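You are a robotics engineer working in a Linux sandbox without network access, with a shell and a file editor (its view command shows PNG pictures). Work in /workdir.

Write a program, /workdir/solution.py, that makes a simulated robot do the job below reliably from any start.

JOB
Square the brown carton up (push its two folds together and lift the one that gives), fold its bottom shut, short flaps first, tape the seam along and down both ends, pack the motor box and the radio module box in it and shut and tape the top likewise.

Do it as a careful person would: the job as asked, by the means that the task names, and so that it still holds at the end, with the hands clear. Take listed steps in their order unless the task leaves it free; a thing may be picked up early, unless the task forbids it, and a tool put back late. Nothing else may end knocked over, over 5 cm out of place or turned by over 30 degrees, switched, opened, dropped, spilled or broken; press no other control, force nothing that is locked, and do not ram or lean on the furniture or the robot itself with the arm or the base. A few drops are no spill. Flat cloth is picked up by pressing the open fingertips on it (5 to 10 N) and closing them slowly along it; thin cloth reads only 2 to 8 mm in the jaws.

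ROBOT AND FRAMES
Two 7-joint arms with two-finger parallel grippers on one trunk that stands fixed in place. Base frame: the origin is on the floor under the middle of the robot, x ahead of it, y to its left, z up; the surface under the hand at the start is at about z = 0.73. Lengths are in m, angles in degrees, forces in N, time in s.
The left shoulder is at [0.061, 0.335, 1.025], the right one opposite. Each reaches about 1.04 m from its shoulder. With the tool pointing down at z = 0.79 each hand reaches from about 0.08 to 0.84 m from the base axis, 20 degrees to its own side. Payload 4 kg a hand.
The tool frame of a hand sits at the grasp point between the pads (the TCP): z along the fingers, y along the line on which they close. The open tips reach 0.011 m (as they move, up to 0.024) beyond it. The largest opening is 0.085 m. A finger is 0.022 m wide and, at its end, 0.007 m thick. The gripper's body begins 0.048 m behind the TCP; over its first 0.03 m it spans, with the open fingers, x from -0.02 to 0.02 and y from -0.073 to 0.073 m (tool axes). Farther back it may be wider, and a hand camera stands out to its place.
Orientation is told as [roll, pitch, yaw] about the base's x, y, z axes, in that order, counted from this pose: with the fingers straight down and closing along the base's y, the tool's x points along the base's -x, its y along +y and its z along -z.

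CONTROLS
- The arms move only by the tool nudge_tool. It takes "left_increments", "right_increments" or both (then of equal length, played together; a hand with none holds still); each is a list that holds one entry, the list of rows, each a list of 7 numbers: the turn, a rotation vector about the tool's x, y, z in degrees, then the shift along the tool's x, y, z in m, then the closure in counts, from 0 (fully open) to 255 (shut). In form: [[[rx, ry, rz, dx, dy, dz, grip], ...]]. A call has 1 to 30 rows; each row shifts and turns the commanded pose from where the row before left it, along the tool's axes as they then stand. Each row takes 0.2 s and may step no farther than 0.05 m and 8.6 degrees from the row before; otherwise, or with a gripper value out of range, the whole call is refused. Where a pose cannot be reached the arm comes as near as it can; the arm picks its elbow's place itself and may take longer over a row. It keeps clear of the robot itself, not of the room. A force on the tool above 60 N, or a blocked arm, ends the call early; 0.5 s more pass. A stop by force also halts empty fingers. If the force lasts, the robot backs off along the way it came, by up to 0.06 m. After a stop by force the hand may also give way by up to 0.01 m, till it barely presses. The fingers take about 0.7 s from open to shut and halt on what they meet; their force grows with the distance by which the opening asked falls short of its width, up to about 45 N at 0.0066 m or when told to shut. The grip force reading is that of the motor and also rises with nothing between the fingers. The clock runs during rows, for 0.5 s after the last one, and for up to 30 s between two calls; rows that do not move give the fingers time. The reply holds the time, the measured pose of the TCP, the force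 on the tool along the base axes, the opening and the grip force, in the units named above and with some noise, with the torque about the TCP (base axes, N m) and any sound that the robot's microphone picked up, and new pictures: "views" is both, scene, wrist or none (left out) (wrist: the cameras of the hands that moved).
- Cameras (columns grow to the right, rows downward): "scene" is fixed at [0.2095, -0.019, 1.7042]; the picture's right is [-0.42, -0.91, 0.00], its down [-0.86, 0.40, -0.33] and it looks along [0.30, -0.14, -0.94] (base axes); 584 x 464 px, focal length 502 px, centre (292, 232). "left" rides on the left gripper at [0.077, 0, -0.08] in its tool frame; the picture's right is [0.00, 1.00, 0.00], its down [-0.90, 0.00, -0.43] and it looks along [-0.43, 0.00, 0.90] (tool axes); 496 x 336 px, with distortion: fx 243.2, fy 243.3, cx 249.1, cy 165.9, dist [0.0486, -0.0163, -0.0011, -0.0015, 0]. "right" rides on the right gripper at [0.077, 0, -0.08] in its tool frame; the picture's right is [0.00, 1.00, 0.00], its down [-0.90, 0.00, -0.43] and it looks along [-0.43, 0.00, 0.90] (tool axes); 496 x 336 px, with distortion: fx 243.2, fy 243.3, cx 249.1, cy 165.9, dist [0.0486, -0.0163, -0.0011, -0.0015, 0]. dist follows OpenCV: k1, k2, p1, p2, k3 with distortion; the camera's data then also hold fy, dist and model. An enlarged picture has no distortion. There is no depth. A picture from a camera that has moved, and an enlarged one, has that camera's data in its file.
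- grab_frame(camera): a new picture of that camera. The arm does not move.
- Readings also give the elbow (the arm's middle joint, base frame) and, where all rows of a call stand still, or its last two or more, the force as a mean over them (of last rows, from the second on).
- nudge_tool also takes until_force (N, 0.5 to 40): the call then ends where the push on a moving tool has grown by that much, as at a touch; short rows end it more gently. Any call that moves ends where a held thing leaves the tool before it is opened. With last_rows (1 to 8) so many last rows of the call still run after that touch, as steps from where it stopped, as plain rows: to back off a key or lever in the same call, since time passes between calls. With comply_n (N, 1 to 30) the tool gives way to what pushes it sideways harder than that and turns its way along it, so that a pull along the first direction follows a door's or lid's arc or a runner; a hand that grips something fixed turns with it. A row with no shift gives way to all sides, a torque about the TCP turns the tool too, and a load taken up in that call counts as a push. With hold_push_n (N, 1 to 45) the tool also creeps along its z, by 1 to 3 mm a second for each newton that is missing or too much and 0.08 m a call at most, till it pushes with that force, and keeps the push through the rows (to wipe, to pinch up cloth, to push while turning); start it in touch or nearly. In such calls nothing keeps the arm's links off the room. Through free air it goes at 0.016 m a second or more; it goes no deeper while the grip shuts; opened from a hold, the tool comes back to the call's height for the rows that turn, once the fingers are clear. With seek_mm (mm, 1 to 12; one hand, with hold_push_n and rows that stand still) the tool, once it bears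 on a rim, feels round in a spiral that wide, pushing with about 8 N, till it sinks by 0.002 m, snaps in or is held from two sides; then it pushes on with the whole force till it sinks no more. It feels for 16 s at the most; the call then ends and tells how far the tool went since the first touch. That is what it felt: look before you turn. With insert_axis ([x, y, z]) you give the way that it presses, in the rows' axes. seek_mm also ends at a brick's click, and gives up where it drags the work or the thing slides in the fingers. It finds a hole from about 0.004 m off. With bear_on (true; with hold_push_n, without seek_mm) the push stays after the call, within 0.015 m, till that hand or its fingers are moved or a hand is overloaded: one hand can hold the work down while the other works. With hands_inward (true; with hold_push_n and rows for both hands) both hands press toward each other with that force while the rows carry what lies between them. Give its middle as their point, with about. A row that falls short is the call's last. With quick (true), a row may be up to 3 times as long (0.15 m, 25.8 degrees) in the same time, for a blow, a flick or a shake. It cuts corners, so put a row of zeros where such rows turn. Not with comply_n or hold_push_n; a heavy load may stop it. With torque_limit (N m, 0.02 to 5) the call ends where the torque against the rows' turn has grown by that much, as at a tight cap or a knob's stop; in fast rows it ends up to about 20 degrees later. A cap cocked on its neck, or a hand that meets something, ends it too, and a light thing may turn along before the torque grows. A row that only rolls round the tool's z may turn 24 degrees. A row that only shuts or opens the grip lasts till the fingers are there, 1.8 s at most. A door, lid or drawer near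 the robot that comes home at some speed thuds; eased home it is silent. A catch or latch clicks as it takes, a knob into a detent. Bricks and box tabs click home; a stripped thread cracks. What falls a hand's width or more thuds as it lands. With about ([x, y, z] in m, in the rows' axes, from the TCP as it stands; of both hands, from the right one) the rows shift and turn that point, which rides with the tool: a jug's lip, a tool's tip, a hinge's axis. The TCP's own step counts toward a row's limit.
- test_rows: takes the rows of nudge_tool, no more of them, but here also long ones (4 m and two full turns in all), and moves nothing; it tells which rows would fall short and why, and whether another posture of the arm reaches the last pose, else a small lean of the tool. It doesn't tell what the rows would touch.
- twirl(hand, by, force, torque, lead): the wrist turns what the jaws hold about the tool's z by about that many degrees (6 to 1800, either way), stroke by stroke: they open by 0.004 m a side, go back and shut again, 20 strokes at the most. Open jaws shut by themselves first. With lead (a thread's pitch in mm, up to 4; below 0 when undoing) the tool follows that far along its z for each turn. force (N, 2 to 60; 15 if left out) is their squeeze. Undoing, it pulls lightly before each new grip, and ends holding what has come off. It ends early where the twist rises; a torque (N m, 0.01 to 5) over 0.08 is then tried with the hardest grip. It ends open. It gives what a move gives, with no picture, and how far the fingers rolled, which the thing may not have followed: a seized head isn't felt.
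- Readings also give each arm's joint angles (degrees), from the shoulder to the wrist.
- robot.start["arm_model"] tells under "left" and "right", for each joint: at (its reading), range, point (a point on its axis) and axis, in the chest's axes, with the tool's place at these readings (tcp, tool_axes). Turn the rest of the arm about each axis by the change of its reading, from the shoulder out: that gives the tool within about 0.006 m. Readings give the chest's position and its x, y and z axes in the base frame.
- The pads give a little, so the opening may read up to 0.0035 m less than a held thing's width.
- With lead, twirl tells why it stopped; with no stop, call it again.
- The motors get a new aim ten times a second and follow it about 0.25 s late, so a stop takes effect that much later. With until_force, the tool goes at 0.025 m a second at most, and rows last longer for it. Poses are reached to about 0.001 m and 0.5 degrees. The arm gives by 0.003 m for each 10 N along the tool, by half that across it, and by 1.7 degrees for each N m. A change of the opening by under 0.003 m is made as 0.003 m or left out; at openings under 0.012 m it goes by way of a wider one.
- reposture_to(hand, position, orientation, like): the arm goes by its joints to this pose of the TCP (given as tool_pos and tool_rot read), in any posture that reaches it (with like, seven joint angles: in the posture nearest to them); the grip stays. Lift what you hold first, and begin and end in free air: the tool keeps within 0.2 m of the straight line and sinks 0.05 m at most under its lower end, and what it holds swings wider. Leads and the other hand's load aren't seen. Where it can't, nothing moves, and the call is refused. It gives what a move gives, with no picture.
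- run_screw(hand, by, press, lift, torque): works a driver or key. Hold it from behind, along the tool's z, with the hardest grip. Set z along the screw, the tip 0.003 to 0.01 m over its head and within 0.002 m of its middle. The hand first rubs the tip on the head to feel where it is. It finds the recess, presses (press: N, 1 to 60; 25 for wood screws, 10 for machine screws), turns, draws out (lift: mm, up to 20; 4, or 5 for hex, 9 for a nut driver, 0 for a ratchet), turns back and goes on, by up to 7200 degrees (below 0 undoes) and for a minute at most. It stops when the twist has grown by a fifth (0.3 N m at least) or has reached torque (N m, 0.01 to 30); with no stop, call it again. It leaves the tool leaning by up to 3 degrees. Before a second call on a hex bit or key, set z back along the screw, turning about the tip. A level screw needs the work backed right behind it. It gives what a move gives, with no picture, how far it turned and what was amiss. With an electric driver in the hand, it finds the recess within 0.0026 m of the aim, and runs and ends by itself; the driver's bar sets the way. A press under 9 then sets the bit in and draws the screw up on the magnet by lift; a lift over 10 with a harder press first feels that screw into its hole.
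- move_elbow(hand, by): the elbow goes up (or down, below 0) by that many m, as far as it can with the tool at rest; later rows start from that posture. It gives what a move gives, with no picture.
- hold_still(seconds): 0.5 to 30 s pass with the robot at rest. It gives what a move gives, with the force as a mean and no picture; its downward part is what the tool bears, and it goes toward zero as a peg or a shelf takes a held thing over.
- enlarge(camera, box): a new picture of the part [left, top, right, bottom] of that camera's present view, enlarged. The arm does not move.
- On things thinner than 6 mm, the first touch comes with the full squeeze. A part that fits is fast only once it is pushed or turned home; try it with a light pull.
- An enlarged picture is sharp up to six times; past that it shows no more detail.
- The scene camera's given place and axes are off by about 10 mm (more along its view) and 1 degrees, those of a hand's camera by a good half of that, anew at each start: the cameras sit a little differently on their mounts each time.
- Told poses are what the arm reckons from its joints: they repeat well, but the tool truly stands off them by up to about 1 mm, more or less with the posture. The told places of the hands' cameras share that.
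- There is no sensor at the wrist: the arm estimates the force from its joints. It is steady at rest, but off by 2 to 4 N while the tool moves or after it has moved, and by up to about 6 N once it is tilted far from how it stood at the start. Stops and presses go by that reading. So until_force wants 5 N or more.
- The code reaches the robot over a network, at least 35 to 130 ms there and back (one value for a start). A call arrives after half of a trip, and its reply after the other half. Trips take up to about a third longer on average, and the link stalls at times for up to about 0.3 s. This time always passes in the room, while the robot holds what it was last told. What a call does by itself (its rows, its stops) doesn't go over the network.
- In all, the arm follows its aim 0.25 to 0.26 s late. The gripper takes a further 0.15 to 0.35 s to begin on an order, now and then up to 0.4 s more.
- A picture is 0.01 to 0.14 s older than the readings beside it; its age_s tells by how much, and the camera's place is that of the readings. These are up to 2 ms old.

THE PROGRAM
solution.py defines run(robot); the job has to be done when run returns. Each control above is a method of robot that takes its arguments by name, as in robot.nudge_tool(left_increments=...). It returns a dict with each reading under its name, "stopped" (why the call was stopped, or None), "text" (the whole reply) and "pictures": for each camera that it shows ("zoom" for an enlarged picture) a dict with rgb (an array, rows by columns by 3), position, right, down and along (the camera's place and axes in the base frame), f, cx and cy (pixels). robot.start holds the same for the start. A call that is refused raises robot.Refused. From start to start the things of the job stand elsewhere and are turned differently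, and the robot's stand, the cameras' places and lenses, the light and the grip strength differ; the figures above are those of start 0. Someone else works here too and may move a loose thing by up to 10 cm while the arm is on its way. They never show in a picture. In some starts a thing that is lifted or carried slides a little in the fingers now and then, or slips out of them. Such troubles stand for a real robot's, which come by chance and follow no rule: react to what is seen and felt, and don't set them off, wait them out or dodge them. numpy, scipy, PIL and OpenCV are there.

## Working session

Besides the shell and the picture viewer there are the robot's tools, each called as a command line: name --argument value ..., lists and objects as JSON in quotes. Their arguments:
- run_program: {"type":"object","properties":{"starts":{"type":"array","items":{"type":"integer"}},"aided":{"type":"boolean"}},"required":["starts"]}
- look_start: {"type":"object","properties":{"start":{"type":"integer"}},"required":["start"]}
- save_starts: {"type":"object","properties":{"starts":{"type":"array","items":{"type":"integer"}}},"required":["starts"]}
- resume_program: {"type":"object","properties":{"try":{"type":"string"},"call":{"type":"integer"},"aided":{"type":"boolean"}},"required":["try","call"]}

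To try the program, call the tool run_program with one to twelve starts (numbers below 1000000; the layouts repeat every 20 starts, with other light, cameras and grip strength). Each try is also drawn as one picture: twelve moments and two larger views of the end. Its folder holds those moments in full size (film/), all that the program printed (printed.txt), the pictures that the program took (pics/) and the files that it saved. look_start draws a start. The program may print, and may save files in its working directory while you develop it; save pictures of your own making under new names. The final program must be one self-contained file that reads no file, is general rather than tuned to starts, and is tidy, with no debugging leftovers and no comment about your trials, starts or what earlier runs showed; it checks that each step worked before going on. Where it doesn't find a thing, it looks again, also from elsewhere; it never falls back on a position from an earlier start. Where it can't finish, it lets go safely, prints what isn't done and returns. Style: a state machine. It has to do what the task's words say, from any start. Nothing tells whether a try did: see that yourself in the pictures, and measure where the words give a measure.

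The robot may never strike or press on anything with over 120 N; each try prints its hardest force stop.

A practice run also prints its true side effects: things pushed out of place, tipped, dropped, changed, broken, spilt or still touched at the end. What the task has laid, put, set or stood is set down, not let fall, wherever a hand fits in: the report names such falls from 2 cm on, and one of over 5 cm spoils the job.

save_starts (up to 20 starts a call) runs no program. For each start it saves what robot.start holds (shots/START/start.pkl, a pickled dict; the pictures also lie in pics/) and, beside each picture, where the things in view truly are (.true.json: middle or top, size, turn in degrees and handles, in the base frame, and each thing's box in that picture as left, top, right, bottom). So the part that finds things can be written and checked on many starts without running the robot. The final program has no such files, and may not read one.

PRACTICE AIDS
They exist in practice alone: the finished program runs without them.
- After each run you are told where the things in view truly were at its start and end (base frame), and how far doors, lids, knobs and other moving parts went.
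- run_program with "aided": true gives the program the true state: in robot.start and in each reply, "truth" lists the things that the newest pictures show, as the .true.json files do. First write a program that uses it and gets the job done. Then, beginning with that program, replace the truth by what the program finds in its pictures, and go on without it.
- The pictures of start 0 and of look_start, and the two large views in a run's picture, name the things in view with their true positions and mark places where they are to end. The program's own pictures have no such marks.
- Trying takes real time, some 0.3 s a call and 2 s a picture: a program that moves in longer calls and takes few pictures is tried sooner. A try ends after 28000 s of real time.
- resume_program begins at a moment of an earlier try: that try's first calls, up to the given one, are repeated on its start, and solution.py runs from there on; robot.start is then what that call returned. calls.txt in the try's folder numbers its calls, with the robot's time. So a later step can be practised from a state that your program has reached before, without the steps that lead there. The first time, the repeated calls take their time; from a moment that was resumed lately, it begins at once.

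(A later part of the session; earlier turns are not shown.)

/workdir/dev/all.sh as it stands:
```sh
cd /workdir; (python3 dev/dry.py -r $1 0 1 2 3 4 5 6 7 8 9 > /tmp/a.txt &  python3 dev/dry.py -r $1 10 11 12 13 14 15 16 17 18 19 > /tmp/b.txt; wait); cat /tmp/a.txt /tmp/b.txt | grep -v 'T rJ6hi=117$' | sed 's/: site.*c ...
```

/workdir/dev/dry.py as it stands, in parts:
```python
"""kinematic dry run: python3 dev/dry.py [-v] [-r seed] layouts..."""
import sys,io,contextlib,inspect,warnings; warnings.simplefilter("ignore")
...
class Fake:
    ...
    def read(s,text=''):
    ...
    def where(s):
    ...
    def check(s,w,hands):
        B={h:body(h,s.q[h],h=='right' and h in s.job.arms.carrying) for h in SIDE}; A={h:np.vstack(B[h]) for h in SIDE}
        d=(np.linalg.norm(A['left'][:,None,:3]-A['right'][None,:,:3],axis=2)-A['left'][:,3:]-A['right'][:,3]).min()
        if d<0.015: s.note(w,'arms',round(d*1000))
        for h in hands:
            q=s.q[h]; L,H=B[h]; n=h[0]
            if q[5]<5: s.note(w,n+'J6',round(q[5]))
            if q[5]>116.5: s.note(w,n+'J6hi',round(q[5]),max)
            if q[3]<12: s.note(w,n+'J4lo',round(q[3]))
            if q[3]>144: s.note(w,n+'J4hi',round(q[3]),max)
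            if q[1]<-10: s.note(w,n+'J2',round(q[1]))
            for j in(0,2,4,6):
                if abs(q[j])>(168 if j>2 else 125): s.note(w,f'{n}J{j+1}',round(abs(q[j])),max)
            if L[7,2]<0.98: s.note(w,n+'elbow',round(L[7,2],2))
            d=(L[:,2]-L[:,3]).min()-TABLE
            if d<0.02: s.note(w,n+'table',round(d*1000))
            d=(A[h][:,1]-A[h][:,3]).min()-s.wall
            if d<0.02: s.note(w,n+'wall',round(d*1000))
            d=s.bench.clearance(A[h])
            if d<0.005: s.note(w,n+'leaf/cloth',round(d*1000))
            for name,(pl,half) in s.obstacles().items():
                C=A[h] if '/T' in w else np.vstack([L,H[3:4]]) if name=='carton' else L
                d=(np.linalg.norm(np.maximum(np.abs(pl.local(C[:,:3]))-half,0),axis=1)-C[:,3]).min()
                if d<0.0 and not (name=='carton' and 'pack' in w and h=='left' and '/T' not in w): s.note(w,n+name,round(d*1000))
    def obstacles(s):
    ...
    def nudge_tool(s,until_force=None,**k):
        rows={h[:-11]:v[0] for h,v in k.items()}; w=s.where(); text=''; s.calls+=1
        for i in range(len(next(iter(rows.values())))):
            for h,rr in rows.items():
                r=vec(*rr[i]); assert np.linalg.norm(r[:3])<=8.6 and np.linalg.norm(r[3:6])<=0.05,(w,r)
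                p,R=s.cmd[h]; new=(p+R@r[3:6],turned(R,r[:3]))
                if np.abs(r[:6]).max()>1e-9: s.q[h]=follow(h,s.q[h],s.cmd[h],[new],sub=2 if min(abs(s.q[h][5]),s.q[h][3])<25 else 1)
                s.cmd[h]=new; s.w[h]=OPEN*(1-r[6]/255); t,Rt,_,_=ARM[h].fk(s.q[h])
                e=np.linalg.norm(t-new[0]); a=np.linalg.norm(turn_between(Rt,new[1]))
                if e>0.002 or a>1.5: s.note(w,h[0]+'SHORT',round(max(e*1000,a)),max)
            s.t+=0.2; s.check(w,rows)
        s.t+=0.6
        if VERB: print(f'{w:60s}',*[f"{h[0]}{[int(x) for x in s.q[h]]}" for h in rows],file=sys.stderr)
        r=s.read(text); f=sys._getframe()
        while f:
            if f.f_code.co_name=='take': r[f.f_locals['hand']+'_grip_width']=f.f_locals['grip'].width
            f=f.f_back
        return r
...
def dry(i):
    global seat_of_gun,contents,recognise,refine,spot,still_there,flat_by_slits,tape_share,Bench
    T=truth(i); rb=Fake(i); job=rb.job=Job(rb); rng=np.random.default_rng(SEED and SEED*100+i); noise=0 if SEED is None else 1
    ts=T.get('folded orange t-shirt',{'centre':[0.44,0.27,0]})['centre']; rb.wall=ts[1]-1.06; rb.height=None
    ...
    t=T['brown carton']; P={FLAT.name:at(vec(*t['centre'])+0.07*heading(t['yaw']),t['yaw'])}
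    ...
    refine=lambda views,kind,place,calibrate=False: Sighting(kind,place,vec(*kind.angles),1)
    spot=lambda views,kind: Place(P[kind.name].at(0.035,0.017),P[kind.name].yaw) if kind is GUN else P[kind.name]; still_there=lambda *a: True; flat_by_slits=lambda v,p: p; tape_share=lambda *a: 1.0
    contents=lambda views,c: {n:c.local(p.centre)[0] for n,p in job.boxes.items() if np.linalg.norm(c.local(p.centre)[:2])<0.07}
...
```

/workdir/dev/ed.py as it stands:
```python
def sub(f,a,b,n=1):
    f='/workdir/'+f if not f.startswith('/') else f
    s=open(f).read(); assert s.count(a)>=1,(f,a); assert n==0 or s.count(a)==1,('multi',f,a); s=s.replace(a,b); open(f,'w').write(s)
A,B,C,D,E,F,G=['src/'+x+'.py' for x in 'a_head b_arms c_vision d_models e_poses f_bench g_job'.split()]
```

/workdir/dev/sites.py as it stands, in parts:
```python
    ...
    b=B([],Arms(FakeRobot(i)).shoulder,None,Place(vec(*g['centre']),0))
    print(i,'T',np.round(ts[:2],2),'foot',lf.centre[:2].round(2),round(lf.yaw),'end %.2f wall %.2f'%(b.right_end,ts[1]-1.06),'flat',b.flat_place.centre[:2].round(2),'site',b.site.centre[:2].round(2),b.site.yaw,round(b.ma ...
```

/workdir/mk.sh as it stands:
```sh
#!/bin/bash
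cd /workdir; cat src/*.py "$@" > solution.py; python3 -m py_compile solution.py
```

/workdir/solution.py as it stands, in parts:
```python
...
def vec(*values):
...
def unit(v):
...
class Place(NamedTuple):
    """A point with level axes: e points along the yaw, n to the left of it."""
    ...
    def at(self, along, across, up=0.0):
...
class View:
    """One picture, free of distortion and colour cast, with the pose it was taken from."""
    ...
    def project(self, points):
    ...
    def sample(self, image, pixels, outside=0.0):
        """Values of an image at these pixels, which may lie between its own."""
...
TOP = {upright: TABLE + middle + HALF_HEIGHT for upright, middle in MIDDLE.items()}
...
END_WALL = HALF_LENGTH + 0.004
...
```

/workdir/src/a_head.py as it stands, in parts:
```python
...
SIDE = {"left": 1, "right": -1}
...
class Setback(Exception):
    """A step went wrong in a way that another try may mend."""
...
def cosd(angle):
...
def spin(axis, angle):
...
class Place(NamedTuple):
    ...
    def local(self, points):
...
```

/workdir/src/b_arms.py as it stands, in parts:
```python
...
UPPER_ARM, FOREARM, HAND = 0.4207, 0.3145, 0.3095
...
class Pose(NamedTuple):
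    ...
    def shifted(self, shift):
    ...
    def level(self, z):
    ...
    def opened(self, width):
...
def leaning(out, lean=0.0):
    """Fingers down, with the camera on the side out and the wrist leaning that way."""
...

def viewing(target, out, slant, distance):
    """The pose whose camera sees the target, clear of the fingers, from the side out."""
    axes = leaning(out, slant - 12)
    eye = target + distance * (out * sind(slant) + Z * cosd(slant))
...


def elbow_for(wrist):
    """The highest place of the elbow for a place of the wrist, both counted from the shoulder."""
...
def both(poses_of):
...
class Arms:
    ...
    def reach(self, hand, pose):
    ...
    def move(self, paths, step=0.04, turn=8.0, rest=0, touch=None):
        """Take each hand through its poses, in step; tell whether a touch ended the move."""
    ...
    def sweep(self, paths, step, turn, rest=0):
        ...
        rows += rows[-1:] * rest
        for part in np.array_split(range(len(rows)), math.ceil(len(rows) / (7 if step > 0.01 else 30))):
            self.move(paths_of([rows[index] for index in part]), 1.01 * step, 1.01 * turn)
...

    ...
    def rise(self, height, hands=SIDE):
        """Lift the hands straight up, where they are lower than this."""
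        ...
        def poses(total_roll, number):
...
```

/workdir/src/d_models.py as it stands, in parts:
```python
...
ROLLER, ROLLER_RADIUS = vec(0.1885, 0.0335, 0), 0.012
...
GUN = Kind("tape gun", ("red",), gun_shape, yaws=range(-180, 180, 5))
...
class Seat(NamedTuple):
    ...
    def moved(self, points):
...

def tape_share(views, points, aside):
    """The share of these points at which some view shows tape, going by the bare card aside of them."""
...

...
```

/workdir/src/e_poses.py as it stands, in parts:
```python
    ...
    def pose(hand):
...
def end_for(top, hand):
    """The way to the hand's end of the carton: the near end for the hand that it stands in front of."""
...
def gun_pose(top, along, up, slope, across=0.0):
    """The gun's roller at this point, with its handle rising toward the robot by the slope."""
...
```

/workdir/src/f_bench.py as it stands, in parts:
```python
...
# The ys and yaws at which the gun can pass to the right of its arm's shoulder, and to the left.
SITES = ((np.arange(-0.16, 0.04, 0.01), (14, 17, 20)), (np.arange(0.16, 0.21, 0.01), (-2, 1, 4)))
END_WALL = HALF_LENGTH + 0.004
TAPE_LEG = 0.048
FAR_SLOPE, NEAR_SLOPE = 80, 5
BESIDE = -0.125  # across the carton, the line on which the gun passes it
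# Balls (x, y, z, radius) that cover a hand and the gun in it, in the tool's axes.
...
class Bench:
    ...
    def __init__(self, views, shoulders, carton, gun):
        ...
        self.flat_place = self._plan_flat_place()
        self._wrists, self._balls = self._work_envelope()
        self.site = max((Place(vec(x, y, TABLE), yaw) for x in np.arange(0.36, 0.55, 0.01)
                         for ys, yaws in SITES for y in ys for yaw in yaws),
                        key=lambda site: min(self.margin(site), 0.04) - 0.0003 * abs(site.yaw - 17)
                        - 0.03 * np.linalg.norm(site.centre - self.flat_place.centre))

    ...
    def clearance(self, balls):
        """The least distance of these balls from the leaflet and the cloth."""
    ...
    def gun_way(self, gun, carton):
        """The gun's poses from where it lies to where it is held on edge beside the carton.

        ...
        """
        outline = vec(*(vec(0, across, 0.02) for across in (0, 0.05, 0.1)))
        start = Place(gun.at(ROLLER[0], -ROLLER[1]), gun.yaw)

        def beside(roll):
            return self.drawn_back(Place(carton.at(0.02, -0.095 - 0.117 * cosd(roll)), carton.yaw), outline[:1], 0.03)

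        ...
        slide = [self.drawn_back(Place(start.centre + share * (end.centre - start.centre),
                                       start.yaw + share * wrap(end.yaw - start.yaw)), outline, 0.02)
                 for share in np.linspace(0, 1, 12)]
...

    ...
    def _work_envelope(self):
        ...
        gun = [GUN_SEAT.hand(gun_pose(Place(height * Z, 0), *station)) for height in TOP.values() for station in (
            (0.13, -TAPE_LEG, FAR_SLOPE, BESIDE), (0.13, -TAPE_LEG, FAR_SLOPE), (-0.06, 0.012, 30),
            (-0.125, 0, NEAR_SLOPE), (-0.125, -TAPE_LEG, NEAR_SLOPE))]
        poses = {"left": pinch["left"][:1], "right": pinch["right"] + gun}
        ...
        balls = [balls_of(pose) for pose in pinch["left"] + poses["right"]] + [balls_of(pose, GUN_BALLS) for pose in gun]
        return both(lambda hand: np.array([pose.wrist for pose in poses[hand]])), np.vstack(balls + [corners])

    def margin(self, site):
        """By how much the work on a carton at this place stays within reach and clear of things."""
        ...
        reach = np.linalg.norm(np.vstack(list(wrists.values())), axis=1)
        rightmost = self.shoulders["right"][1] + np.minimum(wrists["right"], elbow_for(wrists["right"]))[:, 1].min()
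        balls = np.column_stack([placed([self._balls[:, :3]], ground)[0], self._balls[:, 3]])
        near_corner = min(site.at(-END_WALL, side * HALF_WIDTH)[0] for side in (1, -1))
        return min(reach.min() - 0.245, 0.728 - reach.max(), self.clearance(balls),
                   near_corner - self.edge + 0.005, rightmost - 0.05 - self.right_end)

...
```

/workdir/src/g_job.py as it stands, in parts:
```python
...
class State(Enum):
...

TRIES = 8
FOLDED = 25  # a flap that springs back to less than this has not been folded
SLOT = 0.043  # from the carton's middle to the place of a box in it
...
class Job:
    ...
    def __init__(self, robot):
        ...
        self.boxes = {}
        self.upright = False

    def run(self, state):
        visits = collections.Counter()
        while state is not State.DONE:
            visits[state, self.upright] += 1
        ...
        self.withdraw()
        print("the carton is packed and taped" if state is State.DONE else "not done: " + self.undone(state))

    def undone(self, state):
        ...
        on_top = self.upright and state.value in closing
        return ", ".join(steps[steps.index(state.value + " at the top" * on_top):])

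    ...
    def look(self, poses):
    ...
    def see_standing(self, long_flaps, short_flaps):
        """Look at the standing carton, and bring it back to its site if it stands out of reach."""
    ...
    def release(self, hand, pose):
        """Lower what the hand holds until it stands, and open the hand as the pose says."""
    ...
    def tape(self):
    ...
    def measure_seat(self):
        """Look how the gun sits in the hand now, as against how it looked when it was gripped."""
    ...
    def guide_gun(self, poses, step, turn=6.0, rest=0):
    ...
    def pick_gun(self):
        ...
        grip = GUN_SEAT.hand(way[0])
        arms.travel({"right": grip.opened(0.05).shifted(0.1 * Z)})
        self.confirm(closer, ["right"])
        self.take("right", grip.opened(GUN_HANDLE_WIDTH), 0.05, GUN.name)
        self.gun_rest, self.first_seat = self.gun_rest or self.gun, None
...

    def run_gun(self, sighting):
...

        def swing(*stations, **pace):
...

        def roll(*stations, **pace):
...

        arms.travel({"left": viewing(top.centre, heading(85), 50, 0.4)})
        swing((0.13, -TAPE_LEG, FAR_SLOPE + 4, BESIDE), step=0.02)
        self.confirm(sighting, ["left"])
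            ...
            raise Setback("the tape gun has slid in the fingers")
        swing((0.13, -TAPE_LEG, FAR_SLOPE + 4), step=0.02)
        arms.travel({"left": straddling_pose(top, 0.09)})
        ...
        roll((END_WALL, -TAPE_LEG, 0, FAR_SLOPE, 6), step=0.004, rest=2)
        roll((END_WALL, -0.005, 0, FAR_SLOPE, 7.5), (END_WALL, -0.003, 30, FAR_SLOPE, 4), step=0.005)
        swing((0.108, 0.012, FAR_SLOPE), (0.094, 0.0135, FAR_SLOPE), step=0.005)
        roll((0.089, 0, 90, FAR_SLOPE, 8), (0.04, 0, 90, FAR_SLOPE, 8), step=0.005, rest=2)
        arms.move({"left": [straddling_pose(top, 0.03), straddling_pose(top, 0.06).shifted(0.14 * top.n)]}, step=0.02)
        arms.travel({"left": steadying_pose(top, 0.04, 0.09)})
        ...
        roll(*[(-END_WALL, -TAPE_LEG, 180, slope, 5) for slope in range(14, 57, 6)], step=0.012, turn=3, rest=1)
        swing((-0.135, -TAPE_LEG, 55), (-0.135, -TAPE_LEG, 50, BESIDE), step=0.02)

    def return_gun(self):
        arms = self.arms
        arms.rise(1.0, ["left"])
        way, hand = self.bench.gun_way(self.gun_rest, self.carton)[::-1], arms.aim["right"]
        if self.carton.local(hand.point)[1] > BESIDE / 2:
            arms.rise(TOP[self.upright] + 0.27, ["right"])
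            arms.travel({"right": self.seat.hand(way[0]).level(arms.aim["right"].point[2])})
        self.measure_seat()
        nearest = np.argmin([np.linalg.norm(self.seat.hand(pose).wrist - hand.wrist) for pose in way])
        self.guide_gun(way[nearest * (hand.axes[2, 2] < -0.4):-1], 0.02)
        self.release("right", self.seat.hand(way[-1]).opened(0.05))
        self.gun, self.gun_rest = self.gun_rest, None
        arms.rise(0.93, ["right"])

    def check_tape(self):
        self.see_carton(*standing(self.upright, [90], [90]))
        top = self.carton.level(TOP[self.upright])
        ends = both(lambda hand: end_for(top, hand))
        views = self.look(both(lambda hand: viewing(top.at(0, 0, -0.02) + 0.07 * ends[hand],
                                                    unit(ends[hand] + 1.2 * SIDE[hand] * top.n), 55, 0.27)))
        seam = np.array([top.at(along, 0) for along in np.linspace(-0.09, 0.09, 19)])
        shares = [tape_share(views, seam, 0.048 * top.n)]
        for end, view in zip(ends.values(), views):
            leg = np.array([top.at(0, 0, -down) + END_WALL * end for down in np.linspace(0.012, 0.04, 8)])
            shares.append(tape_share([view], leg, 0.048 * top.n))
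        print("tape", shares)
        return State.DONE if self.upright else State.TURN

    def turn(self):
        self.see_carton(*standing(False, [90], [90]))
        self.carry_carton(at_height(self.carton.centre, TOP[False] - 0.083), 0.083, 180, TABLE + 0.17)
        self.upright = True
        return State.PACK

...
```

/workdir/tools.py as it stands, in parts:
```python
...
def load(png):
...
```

```bash
cd /workdir; cat > dev/t_tape.py <<'EOF'
import pickle,numpy as np,cv2,sys,types,glob
args=sys.argv[1:]; sys.argv=['x']
exec(open('/workdir/solution.py').read().split('# ---- DEV HOOK')[0])
_m=types.ModuleType('sol'); sys.modules['sol']=_m
for c in (Place,Camera,Bench,Pose): setattr(_m,c.__name__,c)
np.set_printoptions(precision=2,suppress=True,linewidth=200)
def views(run,jobrun,ns):
    d=pickle.load(open(sorted(glob.glob(f'/workdir/runs/{jobrun}/job_*.pkl'),key=len)[-1],'rb'))
    return [View(p,d['cameras'][c]) for n,c,p in pickle.load(open(f'/workdir/runs/{run}/views.pkl','rb')) if n in ns and c!='zoom']
def show(vs,top):
    for v in vs:
        for name,pts in (('far',[top.at(END_WALL,0,-d) for d in (0.01,0.022,0.034,0.06)]),('near',[top.at(-END_WALL,0,-d) for d in (0.01,0.022,0.034,0.06)]),('top',[top.at(a,0) for a in(-0.08,-0.03,0.03,0.08)])):
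            nrm={'far':top.e,'near':-top.e,'top':Z}[name]; c=unit(v.position-pts[0])@nrm
            if c<0.1: continue
            P=np.array([[p+a*top.n for a in (-0.048,-0.012,0.012,0.048)] for p in pts]); px=v.project(P)
            print(name,round(c,2),*[r for r in v.sample(v.chroma,px).sum(axis=-1)])
if __name__=='__main__':
    show(views('074_start12','059_start12',(296,297)),Place(vec(0.475,-0.027,TOP[False]),21.2)); print()
    show(views('069_start12','059_start12',range(300,320)),Place(vec(0.47,-0.031,TOP[False]),20)); print()
    L=pickle.load(open('/workdir/runs/059_start2/views.pkl','rb')); print([n for n,c,p in L if 254<n<262 or n>493])
    show(views('059_start2','059_start2',(260,261)),Place(vec(0.5,-0.114,TOP[False]),13.1))
EOF
python3 dev/t_tape.py
```

```text
far 0.55 [0.53 0.83 0.83 0.53] [0.56 0.79 0.82 0.55] [0.57 0.77 0.8  0.55] [0.56 0.56 0.56 0.55]
top 0.27 [0.36 0.76 0.84 0.38] [0.41 0.84 0.86 0.42] [0.42 1.   1.   0.41] [0.42 1.03 1.11 0.42]
near 0.23 [0.47 0.89 0.96 0.47] [0.48 0.75 0.84 0.48] [0.48 0.64 0.7  0.48] [0.49 0.58 0.53 0.48]
top 0.42 [0.42 0.93 0.86 0.42] [0.42 1.03 0.99 0.41] [0.43 0.96 0.88 0.4 ] [0.41 0.85 0.78 0.38]

near 0.7 [0.47 0.47 0.49 0.51] [0.49 0.49 0.5  0.51] [0.48 0.48 0.52 0.53] [0.48 0.5  0.51 0.52]
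top 0.46 [0.43 0.97 0.97 0.43] [0.43 0.93 0.95 0.42] [0.43 0.85 0.86 0.43] [0.4  0.78 0.8  0.41]
top 0.65 [0.44 1.11 1.09 0.  ] [0.43 1.   0.95 0.  ] [0.45 0.93 0.95 0.  ] [0.44 0.91 0.   0.  ]

[257, 258, 260, 261, 496, 497, 499, 500]
far 0.44 [0.58 0.72 0.74 0.59] [0.58 0.69 0.77 0.56] [0.57 0.67 0.81 0.6 ] [0.59 0.64 0.63 0.61]
top 0.37 [0.46 0.97 1.03 0.46] [0.45 1.02 1.02 0.45] [0.46 1.13 1.13 0.47] [0.47 1.2  1.27 0.46]
top 0.5 [0.44 0.95 0.94 0.42] [0.43 1.13 1.1  0.42] [0.44 1.1  1.06 0.42] [0.45 1.05 1.02 0.43]
```

```bash
cd /workdir; cat > /tmp/e.py <<'EOF'
exec(open('/workdir/dev/ed.py').read())
sub(B,'''def viewing(target, out, slant, distance):
    """The pose whose camera sees the target, clear of the fingers, from the side out."""
    axes = leaning(out, slant - 12)''','''def viewing(target, out, slant, distance, squint=12):
    """The pose whose camera sees the target, clear of the fingers, from the side out."""
    axes = leaning(out, slant - squint)''')
s=open(D).read(); a=s.index('def tape_share')
s=s[:a]+'''def bare_share(views, points, normal, aside):
    """The share of these points on a face that look no more tan than the card aside of them."""
    gains = [np.full(len(points), np.nan)]
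    for view in views:
        if unit(view.position - points.mean(axis=0)) @ normal > 0.2:
            pixels = view.project(points + np.outer([-1, -0.25, 0.25, 1], aside)[:, None])
            tan = np.where(view.sample(view.hidden, pixels, 1) > 0, np.nan, view.sample(view.chroma, pixels).sum(axis=2))
            gains.append(np.fmax(tan[1], tan[2]) - np.fmin(tan[0], tan[3]))
    return np.mean(np.fmax.reduce(gains) < 0.08)


'''
open(D,'w').write(s)
s=open(G).read(); a=s.index('    def return_gun'); b=s.index('    def turn(self)')
s=s[:a]+'''    def return_gun(self):
        arms, top = self.arms, self.carton.level(TOP[self.upright])
        way, hand = self.bench.gun_way(self.gun_rest, self.carton)[::-1], arms.aim["right"]
        if top.local(hand.point)[1] > BESIDE / 2:
            roller = hand.point + hand.axes @ self.seat.moved(ROLLER)
            arms.move({"right": hand.shifted(max(0, 0.07 - top.local(roller)[2]) * Z)}, step=0.02)
            self.guide_gun([gun_pose(top, 0.02, 0.07, 45, BESIDE), way[0]], 0.02)
        arms.rise(1.0, ["left"])
        self.measure_seat()
        nearest = np.argmin([np.linalg.norm(self.seat.hand(pose).wrist - arms.aim["right"].wrist) for pose in way[:-1]])
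        self.guide_gun(way[nearest:-1], 0.02)
        self.release("right", self.seat.hand(way[-1]).opened(GUN_OPENING))
        self.gun, self.gun_rest = self.gun_rest, None
        arms.rise(0.93, ["right"])

    def check_tape(self):
        """Go on when the flaps stay shut and the seam and both ends show tape."""
        if self.see_standing([90, 45], [90]).angles[::2].min() < SHUT_FLAP:
            return State.TAPE
        top = self.carton.level(TOP[self.upright])
        ends = both(lambda hand: end_for(top, hand))
        views = self.look(both(lambda hand: viewing(top.at(0, 0, -0.025) + END_WALL * ends[hand],
                                                    unit(ends[hand] + 0.5 * SIDE[hand] * top.n), 42, 0.22, 30)))
        stretches = [(np.linspace(top.at(-0.09, 0), top.at(0.09, 0), 19), Z)]
        stretches += [(np.linspace(top.at(0, 0, -0.01), top.at(0, 0, -0.036), 8) + END_WALL * end, end)
                      for end in ends.values()]
        if max(bare_share(views, points, normal, 0.048 * top.n) for points, normal in stretches) > 0.3:
            if self.strips[self.upright] < MOST_STRIPS:
                return State.TAPE
            self.doubts.append("tape both ends of the " + ("top" if self.upright else "bottom"))
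        return State.DONE if self.upright else State.TURN

'''+s[b:]
open(G,'w').write(s)
sub(G,'''        swing((-0.135, -TAPE_LEG, 55), (-0.135, -TAPE_LEG, 50, BESIDE), step=0.02)
''','''        swing((-0.135, -TAPE_LEG, 55), step=0.02)
        self.strips[self.upright] += 1
''')
sub(G,'''        roll((END_WALL, -0.005, 0, FAR_SLOPE, 7.5), (END_WALL, -0.003, 30, FAR_SLOPE, 4), step=0.005)
''','''        roll((END_WALL, -0.005, 0, FAR_SLOPE, 7.5), (END_WALL, -0.003, 30, FAR_SLOPE, 4), step=0.005)
        if "rip" not in arms.heard:
            raise Setback("the tape did not take hold")
''')
sub(G,'grip.opened(0.05).shifted','grip.opened(GUN_OPENING).shifted'); sub(G,'GUN_HANDLE_WIDTH), 0.05, GUN','GUN_HANDLE_WIDTH), GUN_OPENING, GUN')
sub(G,'''TRIES = 8
''','''TRIES, MOST_STRIPS = 8, 3
''')
sub(G,'''SLOT =''','''SHUT_FLAP = 65  # only tape keeps a flap folded by more than this
GUN_OPENING = 0.05
SLOT =''')
sub(G,'''        self.upright = False

''','''        self.upright = False
        self.strips = collections.Counter()
        self.doubts = []

''')
sub(G,'''        print("the carton is packed and taped" if state is State.DONE else "not done: " + self.undone(state))
''','''        left_over = self.doubts + ([] if state is State.DONE else self.undone(state))
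        print("not done: " + ", ".join(left_over) if left_over else "the carton is packed and taped")
''')
sub(G,'''return ", ".join(steps[steps.index(state.value + " at the top" * on_top):])''','''return steps[steps.index(state.value + " at the top" * on_top):]''')
sub(F,'''        outline = vec(*(vec(0, across, 0.02) for across in (0, 0.05, 0.1)))
''','''        outline = vec((0, 0, 0.02), (-0.04, 0.08, 0.02))
''')
sub('dev/dry.py','tape_share=lambda *a: 1.0','bare_share=lambda *a: 0.0'); sub('dev/dry.py','flat_by_slits,tape_share','flat_by_slits,bare_share')
sub('dev/dry.py',"r=s.read(text); f=","r=s.read('heard: rip'); f=")
sub('dev/dry.py',"if d<0.0 and not (","if d<(-0.014 if 'roll:' in w else 0) and not (")
EOF
python3 /tmp/e.py; cat >> dev/hook.py <<'EOF'
_bare=bare_share
def bare_share(views,points,normal,aside):
    r=_bare(views,points,normal,aside); o=[]
    for view in views:
        c=unit(view.position-points.mean(axis=0))@normal
        if c>0.2:
            px=view.project(points+np.outer([-1,-0.25,0.25,1],aside)[:,None]); tan=np.where(view.sample(view.hidden,px,1)>0,np.nan,view.sample(view.chroma,px).sum(axis=2))
            o.append(f'cos {c:.2f} '+str((np.fmax(tan[1],tan[2])-np.fmin(tan[0],tan[3]))[::3].round(2)))
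    print('      bare',round(r,2),*o); return r
EOF
./mk.sh; time bash dev/all.sh 1
```

```text
== 0
     tape:382/run_gun:425/swing:419/guide_gun:393 rJ6hi=117
     tape:382/run_gun:435/roll:422/guide_gun:393 rJ6hi=117
     tape:382/run_gun:438/swing:419/guide_gun:393 rJ6hi=117
     tape:382/run_gun:439/roll:422/guide_gun:393 rJ6hi=117
     tape:382/run_gun:443/roll:422/guide_gun:393 rJ6hi=117
     tape:383/return_gun:457 rJ6hi=117
     tape:383/return_gun:458/guide_gun:393 rJ6hi=117
     U.tape:382/run_gun:425/swing:419/guide_gun:393 rJ6hi=117
     U.tape:383/return_gun:458/guide_gun:393 rJ6hi=117
== 1
     tape:382/run_gun:425/swing:419/guide_gun:393 rJ6hi=117
     tape:382/run_gun:435/roll:422/guide_gun:393 rJ6hi=117
     tape:382/run_gun:438/swing:419/guide_gun:393 rJ6hi=117
     tape:382/run_gun:439/roll:422/guide_gun:393 rJ6hi=117
     tape:382/run_gun:443/roll:422/guide_gun:393 rJ6hi=117
     tape:383/return_gun:458/guide_gun:393 rJ6hi=117
     U.tape:382/run_gun:425/swing:419/guide_gun:393 rJ6hi=117 rleaf/cloth=-2
     U.tape:382/run_gun:430/swing:419/guide_gun:393 rleaf/cloth=-11
     U.tape:383/return_gun:458/guide_gun:393 rJ6hi=117
== 2
     tape:383/return_gun:458/guide_gun:393 rJ6hi=117
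     check_tape:473/T rJ7=170
     U.tape:382/run_gun:425/swing:419/guide_gun:393 rJ6hi=117
     U.check_tape:473/T rJ7=175
     U.withdraw:132 rJ7=175
     U.withdraw:135/rest:122/T rJ7=169
== 3
     tape:382/run_gun:425/swing:419/guide_gun:393 rJ6hi=117
     tape:383/return_gun:458/guide_gun:393 rJ6hi=117
     U.tape:382/run_gun:425/swing:419/guide_gun:393 rJ6hi=117
     U.tape:383/return_gun:458/guide_gun:393 rJ6hi=117
== 4
     tape:382/run_gun:425/swing:419/guide_gun:393 rJ6hi=117
     tape:382/run_gun:434/roll:422/guide_gun:393 rJ6hi=117
     tape:382/run_gun:435/roll:422/guide_gun:393 rJ6hi=117
     tape:382/run_gun:438/swing:419/guide_gun:393 rJ6hi=117
     tape:382/run_gun:439/roll:422/guide_gun:393 rJ6hi=117
     tape:382/run_gun:443/roll:422/guide_gun:393 rJ6hi=117
     tape:383/return_gun:458/guide_gun:393 rJ6hi=117
     U.withdraw:132 rJ7=172
== 5
     tape:382/run_gun:425/swing:419/guide_gun:393 rJ6hi=117
     tape:382/run_gun:445/swing:419/guide_gun:393 rwall=15
     tape:382/run_gun:446/roll:422/guide_gun:393 rwall=17
     tape:382/run_gun:447/roll:422/guide_gun:393 rwall=14
     U.tape:382/run_gun:425/swing:419/guide_gun:393 rJ6hi=117
     U.tape:382/run_gun:445/swing:419/guide_gun:393 rwall=-6
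     U.tape:383/return_gun:458/guide_gun:393 rJ6hi=117
== 6
     tape:383/return_gun:458/guide_gun:393 rJ6hi=117
     U.tape:382/run_gun:445/swing:419/guide_gun:393 rwall=19
     U.tape:383/return_gun:458/guide_gun:393 rJ6hi=117
     U.withdraw:132 rJ7=174
== 7
     fold_long:346/see_standing:106/T arms=0
     tape:381/pick_gun:412/guide_gun:393 rleaf/cloth=-6
     tape:382/run_gun:431/T arms=12
     tape:382/run_gun:440 lJ2=-12
     tape:383/return_gun:462/guide_gun:393 rleaf/cloth=-6
     check_tape:473/T arms=0
     turn:485/T arms=-8
     turn:486/carry_carton:178 lleaf/cloth=2
     turn:486/carry_carton:180 lleaf/cloth=2
     U.tape:381/pick_gun:412/guide_gun:393 rleaf/cloth=-6
     U.tape:382/run_gun:425/swing:419/guide_gun:393 rleaf/cloth=-3
     U.tape:382/run_gun:430/swing:419/guide_gun:393 rleaf/cloth=-2
     U.tape:383/return_gun:462/guide_gun:393 rleaf/cloth=-6
== 8
     tape:382/run_gun:425/swing:419/guide_gun:393 rJ6hi=117
     tape:382/run_gun:434/roll:422/guide_gun:393 rJ6hi=117
     tape:382/run_gun:435/roll:422/guide_gun:393 rJ6hi=117
     tape:382/run_gun:438/swing:419/guide_gun:393 rJ6hi=117
     tape:382/run_gun:439/roll:422/guide_gun:393 rJ6hi=117
     tape:382/run_gun:443/roll:422/guide_gun:393 rJ6hi=117
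     tape:383/return_gun:458/guide_gun:393 rJ6hi=117
     U.tape:382/run_gun:425/swing:419/guide_gun:393 rJ6hi=117
     U.tape:383/return_gun:458/guide_gun:393 rJ6hi=117
== 9
     check_tape:473/T rJ7=170
     U.withdraw:132 rJ7=169
== 10
     U.tape:382/run_gun:425/swing:419/guide_gun:393 rJ6hi=117
     U.tape:382/run_gun:439/roll:422/guide_gun:393 rJ6hi=117
     U.tape:382/run_gun:443/roll:422/guide_gun:393 rJ6hi=117
== 11
     tape:382/run_gun:425/swing:419/guide_gun:393 rJ6hi=117
     tape:382/run_gun:434/roll:422/guide_gun:393 rJ6hi=117
     tape:382/run_gun:435/roll:422/guide_gun:393 rJ6hi=117
     tape:382/run_gun:438/swing:419/guide_gun:393 rJ6hi=117
     tape:382/run_gun:439/roll:422/guide_gun:393 rJ6hi=117
     tape:382/run_gun:443/roll:422/guide_gun:393 rJ6hi=117
     tape:383/return_gun:457 rJ6hi=117
     tape:383/return_gun:458/guide_gun:393 rJ6hi=117
     U.tape:382/run_gun:425/swing:419/guide_gun:393 rJ6hi=117
== 12
     tape:382/run_gun:425/swing:419/guide_gun:393 rJ6hi=117
== 13
     U.withdraw:132 rJ7=168
== 14
     tape:382/run_gun:425/swing:419/guide_gun:393 rJ6hi=117
     check_tape:473/T rJ7=175
     U.tape:382/run_gun:425/swing:419/guide_gun:393 rJ6hi=117
     U.tape:383/return_gun:458/guide_gun:393 rJ6hi=117
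     U.withdraw:132 rJ7=169
== 15
     tape:383/return_gun:458/guide_gun:393 rJ6hi=117
     U.tape:382/run_gun:425/swing:419/guide_gun:393 rJ6hi=117
     U.tape:383/return_gun:458/guide_gun:393 rJ6hi=117
     U.withdraw:132 rJ7=168
== 16
     U.check_tape:473/T rJ7=168
     U.withdraw:132 rJ7=171
== 17
     U.tape:382/run_gun:425/swing:419/guide_gun:393 rJ6hi=117 rleaf/cloth=4
     U.tape:382/run_gun:439/roll:422/guide_gun:393 rJ6hi=117
     U.tape:382/run_gun:443/roll:422/guide_gun:393 rJ6hi=117
     U.tape:383/return_gun:458/guide_gun:393 rJ6hi=117
== 18
     tape:381/pick_gun:412/guide_gun:393 rleaf/cloth=5
     tape:382/run_gun:425/swing:419/guide_gun:393 rJ6hi=117
     tape:383/return_gun:458/guide_gun:393 rJ6hi=117
     tape:383/return_gun:462/guide_gun:393 rleaf/cloth=5
     U.tape:381/pick_gun:412/guide_gun:393 rleaf/cloth=4
     U.tape:382/run_gun:425/swing:419/guide_gun:393 rJ6hi=117
     U.tape:383/return_gun:462/guide_gun:393 rleaf/cloth=4
== 19
     tape:382/run_gun:425/swing:419/guide_gun:393 rJ6hi=117
     U.tape:382/run_gun:425/swing:419/guide_gun:393 rJ6hi=117
real	0m59.140s
user	1m56.137s
sys	0m0.167s
```

```bash
cd /workdir; cat > /tmp/e.py <<'EOF'
exec(open('/workdir/dev/ed.py').read())
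sub(F,'''            (0.13, -TAPE_LEG, FAR_SLOPE, BESIDE), (0.13, -TAPE_LEG, FAR_SLOPE), (-0.06, 0.012, 30),
''','''            (0.125, -TAPE_LEG, FAR_SLOPE, BESIDE), (0.125, -TAPE_LEG, FAR_SLOPE), (0.04, 0.012, FAR_SLOPE), (-0.1, 0.012, 25),
''')
sub(F,'''        return both(lambda hand: np.array([pose.wrist for pose in poses[hand]])), np.vstack(balls + [corners])
''','''        tools = np.array([pose.axes[:, 2] * (pose.point[1] > BESIDE / 2) for pose in poses["right"]])
        return both(lambda hand: np.array([pose.wrist for pose in poses[hand]])), tools, np.vstack(balls + [corners])
''')
sub(F,'self._wrists, self._balls = self._work','self._wrists, self._tools, self._balls = self._work')
sub(F,'''        rightmost = self.shoulders["right"][1] + np.minimum(wrists["right"], elbow_for(wrists["right"]))[:, 1].min()
''','''        elbows = elbow_for(wrists["right"])
        rightmost = self.shoulders["right"][1] + np.minimum(wrists["right"], elbows)[:, 1].min()
        bend = np.sum((wrists["right"] - elbows) / FOREARM * (self._tools @ spin(Z, site.yaw).T), axis=1).min()
''')
sub(F,'''        return min(reach.min() - 0.245, 0.728 - reach.max(), self.clearance(balls),
                   near_corner - self.edge + 0.005, rightmost - 0.05 - self.right_end)''','''        self.parts = (reach.min() - 0.245, 0.728 - reach.max(), self.clearance(balls),
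                   near_corner - self.edge + 0.005, rightmost - 0.05 - self.right_end, 0.2 * (bend - cosd(120)))
        return min(self.parts)''')
sub(F,'(14, 17, 20))','(5, 8, 11, 14, 17, 20))')
sub(F,'np.arange(-0.16, 0.04, 0.01)','np.arange(-0.2, 0.07, 0.01)')
sub(F,'abs(site.yaw - 17)','abs(site.yaw - 11)')
sub('dev/sites.py',"round(b.margin(b.site),3))","round(b.margin(b.site),3),'near far clear edge wall J6',(1000*np.array(b.parts)).round())")
EOF
python3 /tmp/e.py; python3 dev/sites.py
```

```text
0 T [0.49 0.27] foot [ 0.73 -0.28] -4 end -0.77 wall -0.79 flat [ 0.46 -0.12] site [ 0.51 -0.13] 5 0.032 near far clear edge wall J6 [ 36.  55.  36. 115. 154.  32.]
1 T [0.39 0.32] foot [ 0.62 -0.23] -7 end -0.67 wall -0.74 flat [ 0.46 -0.07] site [ 0.42 -0.15] 14 0.016 near far clear edge wall J6 [ 26.  91.  16. 117.  21.  17.]
2 T [0.54 0.37] foot [ 0.76 -0.18] 0 end -0.64 wall -0.69 flat [ 0.49 -0.02] site [ 0.51 -0.04] 11 0.04 near far clear edge wall J6 [ 40.  47.  49.  60. 121.  41.]
3 T [0.39 0.32] foot [ 0.63 -0.09] -10 end -0.66 wall -0.74 flat [ 0.45 -0.07] site [ 0.42 -0.14] 14 0.016 near far clear edge wall J6 [ 21.  93.  16. 117.  19.  19.]
4 T [0.44 0.32] foot [ 0.7 -0.3] 6 end -0.67 wall -0.74 flat [ 0.46 -0.07] site [ 0.47 -0.07] 14 0.03 near far clear edge wall J6 [ 30.  62.  32. 117. 123.  31.]
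5 T [0.44 0.42] foot [ 0.65 -0.13] 10 end -0.62 wall -0.64 flat [0.46 0.03] site [ 0.47 -0.11] 11 0.026 near far clear edge wall J6 [ 29.  67.  26. 120.  27.  27.]
6 T [0.39 0.42] foot [ 0.67 -0.16] 2 end -0.57 wall -0.64 flat [0.46 0.03] site [ 0.46 -0.07] 14 0.023 near far clear edge wall J6 [ 24.  68.  23. 157.  27.  31.]
7 T [0.39 0.42] foot [ 0.55 -0.13] 1 end -0.63 wall -0.64 flat [0.39 0.03] site [0.39 0.19] 4 0.002 near far clear edge wall J6 [  5. 172.   2.  96. 325.  16.]
8 T [0.44 0.27] foot [ 0.63 -0.19] -3 end -0.79 wall -0.79 flat [ 0.46 -0.12] site [ 0.44 -0.15] 11 0.02 near far clear edge wall J6 [ 24.  85.  24.  90. 148.  20.]
9 T [0.54 0.47] foot [ 0.76 -0.08] 0 end -0.54 wall -0.59 flat [0.49 0.08] site [0.51 0.06] 11 0.043 near far clear edge wall J6 [ 43.  52.  49.  60. 123.  63.]
10 T [0.49 0.32] foot [ 0.77 -0.2 ] -1 end -0.72 wall -0.74 flat [ 0.46 -0.07] site [ 0.53 -0.09] 5 0.039 near far clear edge wall J6 [ 39.  48.  46. 135. 145.  41.]
11 T [0.49 0.32] foot [ 0.73 -0.29] -4 end -0.70 wall -0.74 flat [ 0.46 -0.07] site [ 0.53 -0.09] 5 0.039 near far clear edge wall J6 [ 39.  48.  46. 135. 128.  41.]
12 T [0.49 0.42] foot [ 0.76 -0.05] 5 end -0.51 wall -0.64 flat [0.46 0.03] site [0.51 0.01] 11 0.04 near far clear edge wall J6 [ 41.  47.  49. 110.  40.  53.]
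13 T [0.49 0.37] foot [ 0.73 -0.11] -11 end -0.57 wall -0.69 flat [ 0.46 -0.02] site [ 0.5  -0.05] 11 0.036 near far clear edge wall J6 [ 37.  50.  36. 100.  39.  40.]
14 T [0.44 0.47] foot [0.64 0.04] 11 end -0.54 wall -0.59 flat [0.45 0.08] site [ 0.46 -0.03] 17 0.032 near far clear edge wall J6 [ 32.  57.  35. 105.  44.  34.]
15 T [0.54 0.32] foot [ 0.76 -0.23] 0 end -0.69 wall -0.74 flat [ 0.49 -0.07] site [ 0.53 -0.09] 5 0.039 near far clear edge wall J6 [ 39.  48.  46.  85. 117.  41.]
16 T [0.44 0.47] foot [ 0.69 -0.03] 3 end -0.48 wall -0.59 flat [0.46 0.08] site [0.48 0.03] 17 0.04 near far clear edge wall J6 [ 45.  42.  40. 125.  40.  47.]
17 T [0.49 0.37] foot [ 0.71 -0.18] 0 end -0.58 wall -0.69 flat [ 0.46 -0.02] site [ 0.5  -0.03] 11 0.036 near far clear edge wall J6 [ 36.  51.  36. 100.  75.  44.]
18 T [0.39 0.27] foot [ 0.61 -0.28] 0 end -0.76 wall -0.79 flat [ 0.46 -0.12] site [ 0.42 -0.16] 11 0.018 near far clear edge wall J6 [ 18.  98.  18. 120. 100.  19.]
19 T [0.49 0.37] foot [ 0.74 -0.26] -2 end -0.62 wall -0.69 flat [ 0.46 -0.02] site [ 0.51 -0.04] 11 0.04 near far clear edge wall J6 [ 40.  47.  43. 110.  98.  42.]
```

```bash
cd /workdir; sed -i 's/unit(ends\[hand\] + 0.5 \* SIDE/unit(ends[hand] + 0.7 * SIDE/' src/g_job.py; ./mk.sh; bash dev/all.sh 2 | grep -v 'run_gun:425/swing:419/guide_gun:393 rJ6hi=117$' | grep -v 'return_gun:458/guide_gun:393 rJ6hi=117$' | awk '/^==/{h=$0;next}{if(h)print h;h="";print}'
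```

```text
== 0
     U.withdraw:132 rJ7=169
== 1
     U.tape:382/run_gun:430/swing:419/guide_gun:393 rleaf/cloth=-8
== 3
     tape:382/run_gun:435/roll:422/guide_gun:393 rJ6hi=117
     tape:382/run_gun:438/swing:419/guide_gun:393 rJ6hi=117
     tape:382/run_gun:439/roll:422/guide_gun:393 rJ6hi=117
     tape:382/run_gun:443/roll:422/guide_gun:393 rJ6hi=117
     U.tape:382/run_gun:430/swing:419/guide_gun:393 rleaf/cloth=-1
== 5
     tape:382/run_gun:445/swing:419/guide_gun:393 rwall=0
     U.tape:382/run_gun:445/swing:419/guide_gun:393 rwall=-1
     U.tape:382/run_gun:446/roll:422/guide_gun:393 rwall=1
== 7
     fold_long:346/see_standing:106/T arms=4
     tape:381/pick_gun:412/guide_gun:393 rleaf/cloth=-4
     tape:382/run_gun:431/T arms=13
     tape:382/run_gun:440 lJ2=-13
     tape:382/run_gun:445/swing:419/guide_gun:393 rJ4hi=144
     tape:383/return_gun:462/guide_gun:393 rleaf/cloth=-4
     check_tape:473/T lJ7=172
     turn:486/carry_carton:178 lleaf/cloth=2
     turn:486/carry_carton:180 lleaf/cloth=2
     U.tape:381/pick_gun:412/guide_gun:393 rleaf/cloth=-5
     U.tape:382/run_gun:445/swing:419/guide_gun:393 rJ6hi=117
     U.tape:382/run_gun:446/roll:422/guide_gun:393 rJ6hi=117
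     U.tape:382/run_gun:447/roll:422/guide_gun:393 rJ6hi=117
     U.tape:383/return_gun:462/guide_gun:393 rleaf/cloth=-5
== 9
     check_tape:473/T rJ7=175
     turn:485/T rJ7=170
     U.withdraw:132 rJ7=171
== 10
     fold_short:337/lower:141 arms=14
     fold_short:338 arms=15
     fold_short:339 arms=14
== 11
     fold_short:337/lower:141 arms=14
     fold_short:338 arms=14
     fold_short:339 arms=14
== 12
     U.withdraw:132 rJ7=169
== 13
     U.tape:382/run_gun:425/swing:419/guide_gun:393 rleaf/cloth=4
     U.tape:382/run_gun:430/swing:419/guide_gun:393 rleaf/cloth=1
== 15
     check_tape:473/T rJ7=170
== 16
     check_tape:473/T rJ7=169
== 17
     U.tape:381/pick_gun:412/guide_gun:393 rleaf/cloth=5
     U.tape:383/return_gun:462/guide_gun:393 rleaf/cloth=5
== 18
     U.tape:382/run_gun:425/swing:419/guide_gun:393 rJ6hi=117 rleaf/cloth=4
     U.tape:382/run_gun:430/swing:419/guide_gun:393 rleaf/cloth=-8
```

```bash
cd /workdir; cat > /tmp/e.py <<'EOF'
exec(open('/workdir/dev/ed.py').read())
sub(G,'unit(ends[hand] + 0.7 * SIDE[hand] * top.n), 42','unit(ends[hand] + SIDE[hand] * top.n), 44')
sub(G,'swing((0.13, -TAPE_LEG, FAR_SLOPE + 4, BESIDE), step=0.02)','swing((0.125, PASSING_HEIGHT - top.centre[2], FAR_SLOPE, BESIDE), step=0.02)')
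sub(G,'swing((0.13, -TAPE_LEG, FAR_SLOPE + 4), step=0.02)','swing((0.125, PASSING_HEIGHT - top.centre[2], FAR_SLOPE), (0.124, -TAPE_LEG, FAR_SLOPE), step=0.02)')
sub(F,'BESIDE = -0.125  # across the carton, the line on which the gun passes it','BESIDE, PASSING_HEIGHT = -0.125, 0.85  # where the roller passes the carton: across it, and up')
sub(F,'(0.125, -TAPE_LEG, FAR_SLOPE, BESIDE), (0.125','(0.125, PASSING_HEIGHT - height, FAR_SLOPE, BESIDE), (0.125')
sub(B,'(7 if step > 0.01 else 30)','(7 if step > 0.01 else 12)')
sub(F,'outline[:1], 0.03)','outline, 0.03)'); sub(F,'outline, 0.02)','outline, 0.03)')
EOF
python3 /tmp/e.py; ./mk.sh; bash dev/all.sh 3 | grep -v 'run_gun:425/swing:419/guide_gun:393 rJ6hi=117$' | grep -v 'return_gun:458/guide_gun:393 rJ6hi=117$' | grep -v 'withdraw:132 rJ7'| awk '/^==/{h=$0;next}{if(h)print h;h="";print}'
```

```text
== 3
     tape:383/return_gun:457 rJ6hi=117
     U.tape:382/run_gun:430/swing:419/guide_gun:393 rleaf/cloth=3
== 6
     U.tape:382/run_gun:425/swing:419/guide_gun:393 rJ6hi=117 rleaf/cloth=0
== 7
     fold_short:337/lower:141 arms=14
     fold_short:338 arms=15
     fold_short:339 arms=14
     tape:381/pick_gun:412/guide_gun:393 rleaf/cloth=3
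     tape:383/return_gun:462/guide_gun:393 rleaf/cloth=3
     turn:486/carry_carton:178 lleaf/cloth=2
     turn:486/carry_carton:180 lleaf/cloth=2
     U.tape:381/pick_gun:412/guide_gun:393 rleaf/cloth=3
     U.tape:383/return_gun:462/guide_gun:393 rleaf/cloth=3
== 11
     fold_short:337/lower:141 lJ4lo=2 arms=7
     fold_short:338 arms=7
     fold_short:339 arms=7
== 12
     fold_short:337/lower:141 arms=13
     fold_short:338 arms=14
     fold_short:339 arms=13
== 15
     fold_short:337/lower:141 arms=12
     fold_short:338 arms=12
     fold_short:339 arms=12
== 16
     fold_short:340 arms=14
== 18
     tape:381/pick_gun:412/guide_gun:393 rleaf/cloth=3
     tape:383/return_gun:462/guide_gun:393 rleaf/cloth=3
     U.tape:381/pick_gun:412/guide_gun:393 rleaf/cloth=1
     U.tape:383/return_gun:462/guide_gun:393 rleaf/cloth=1
```

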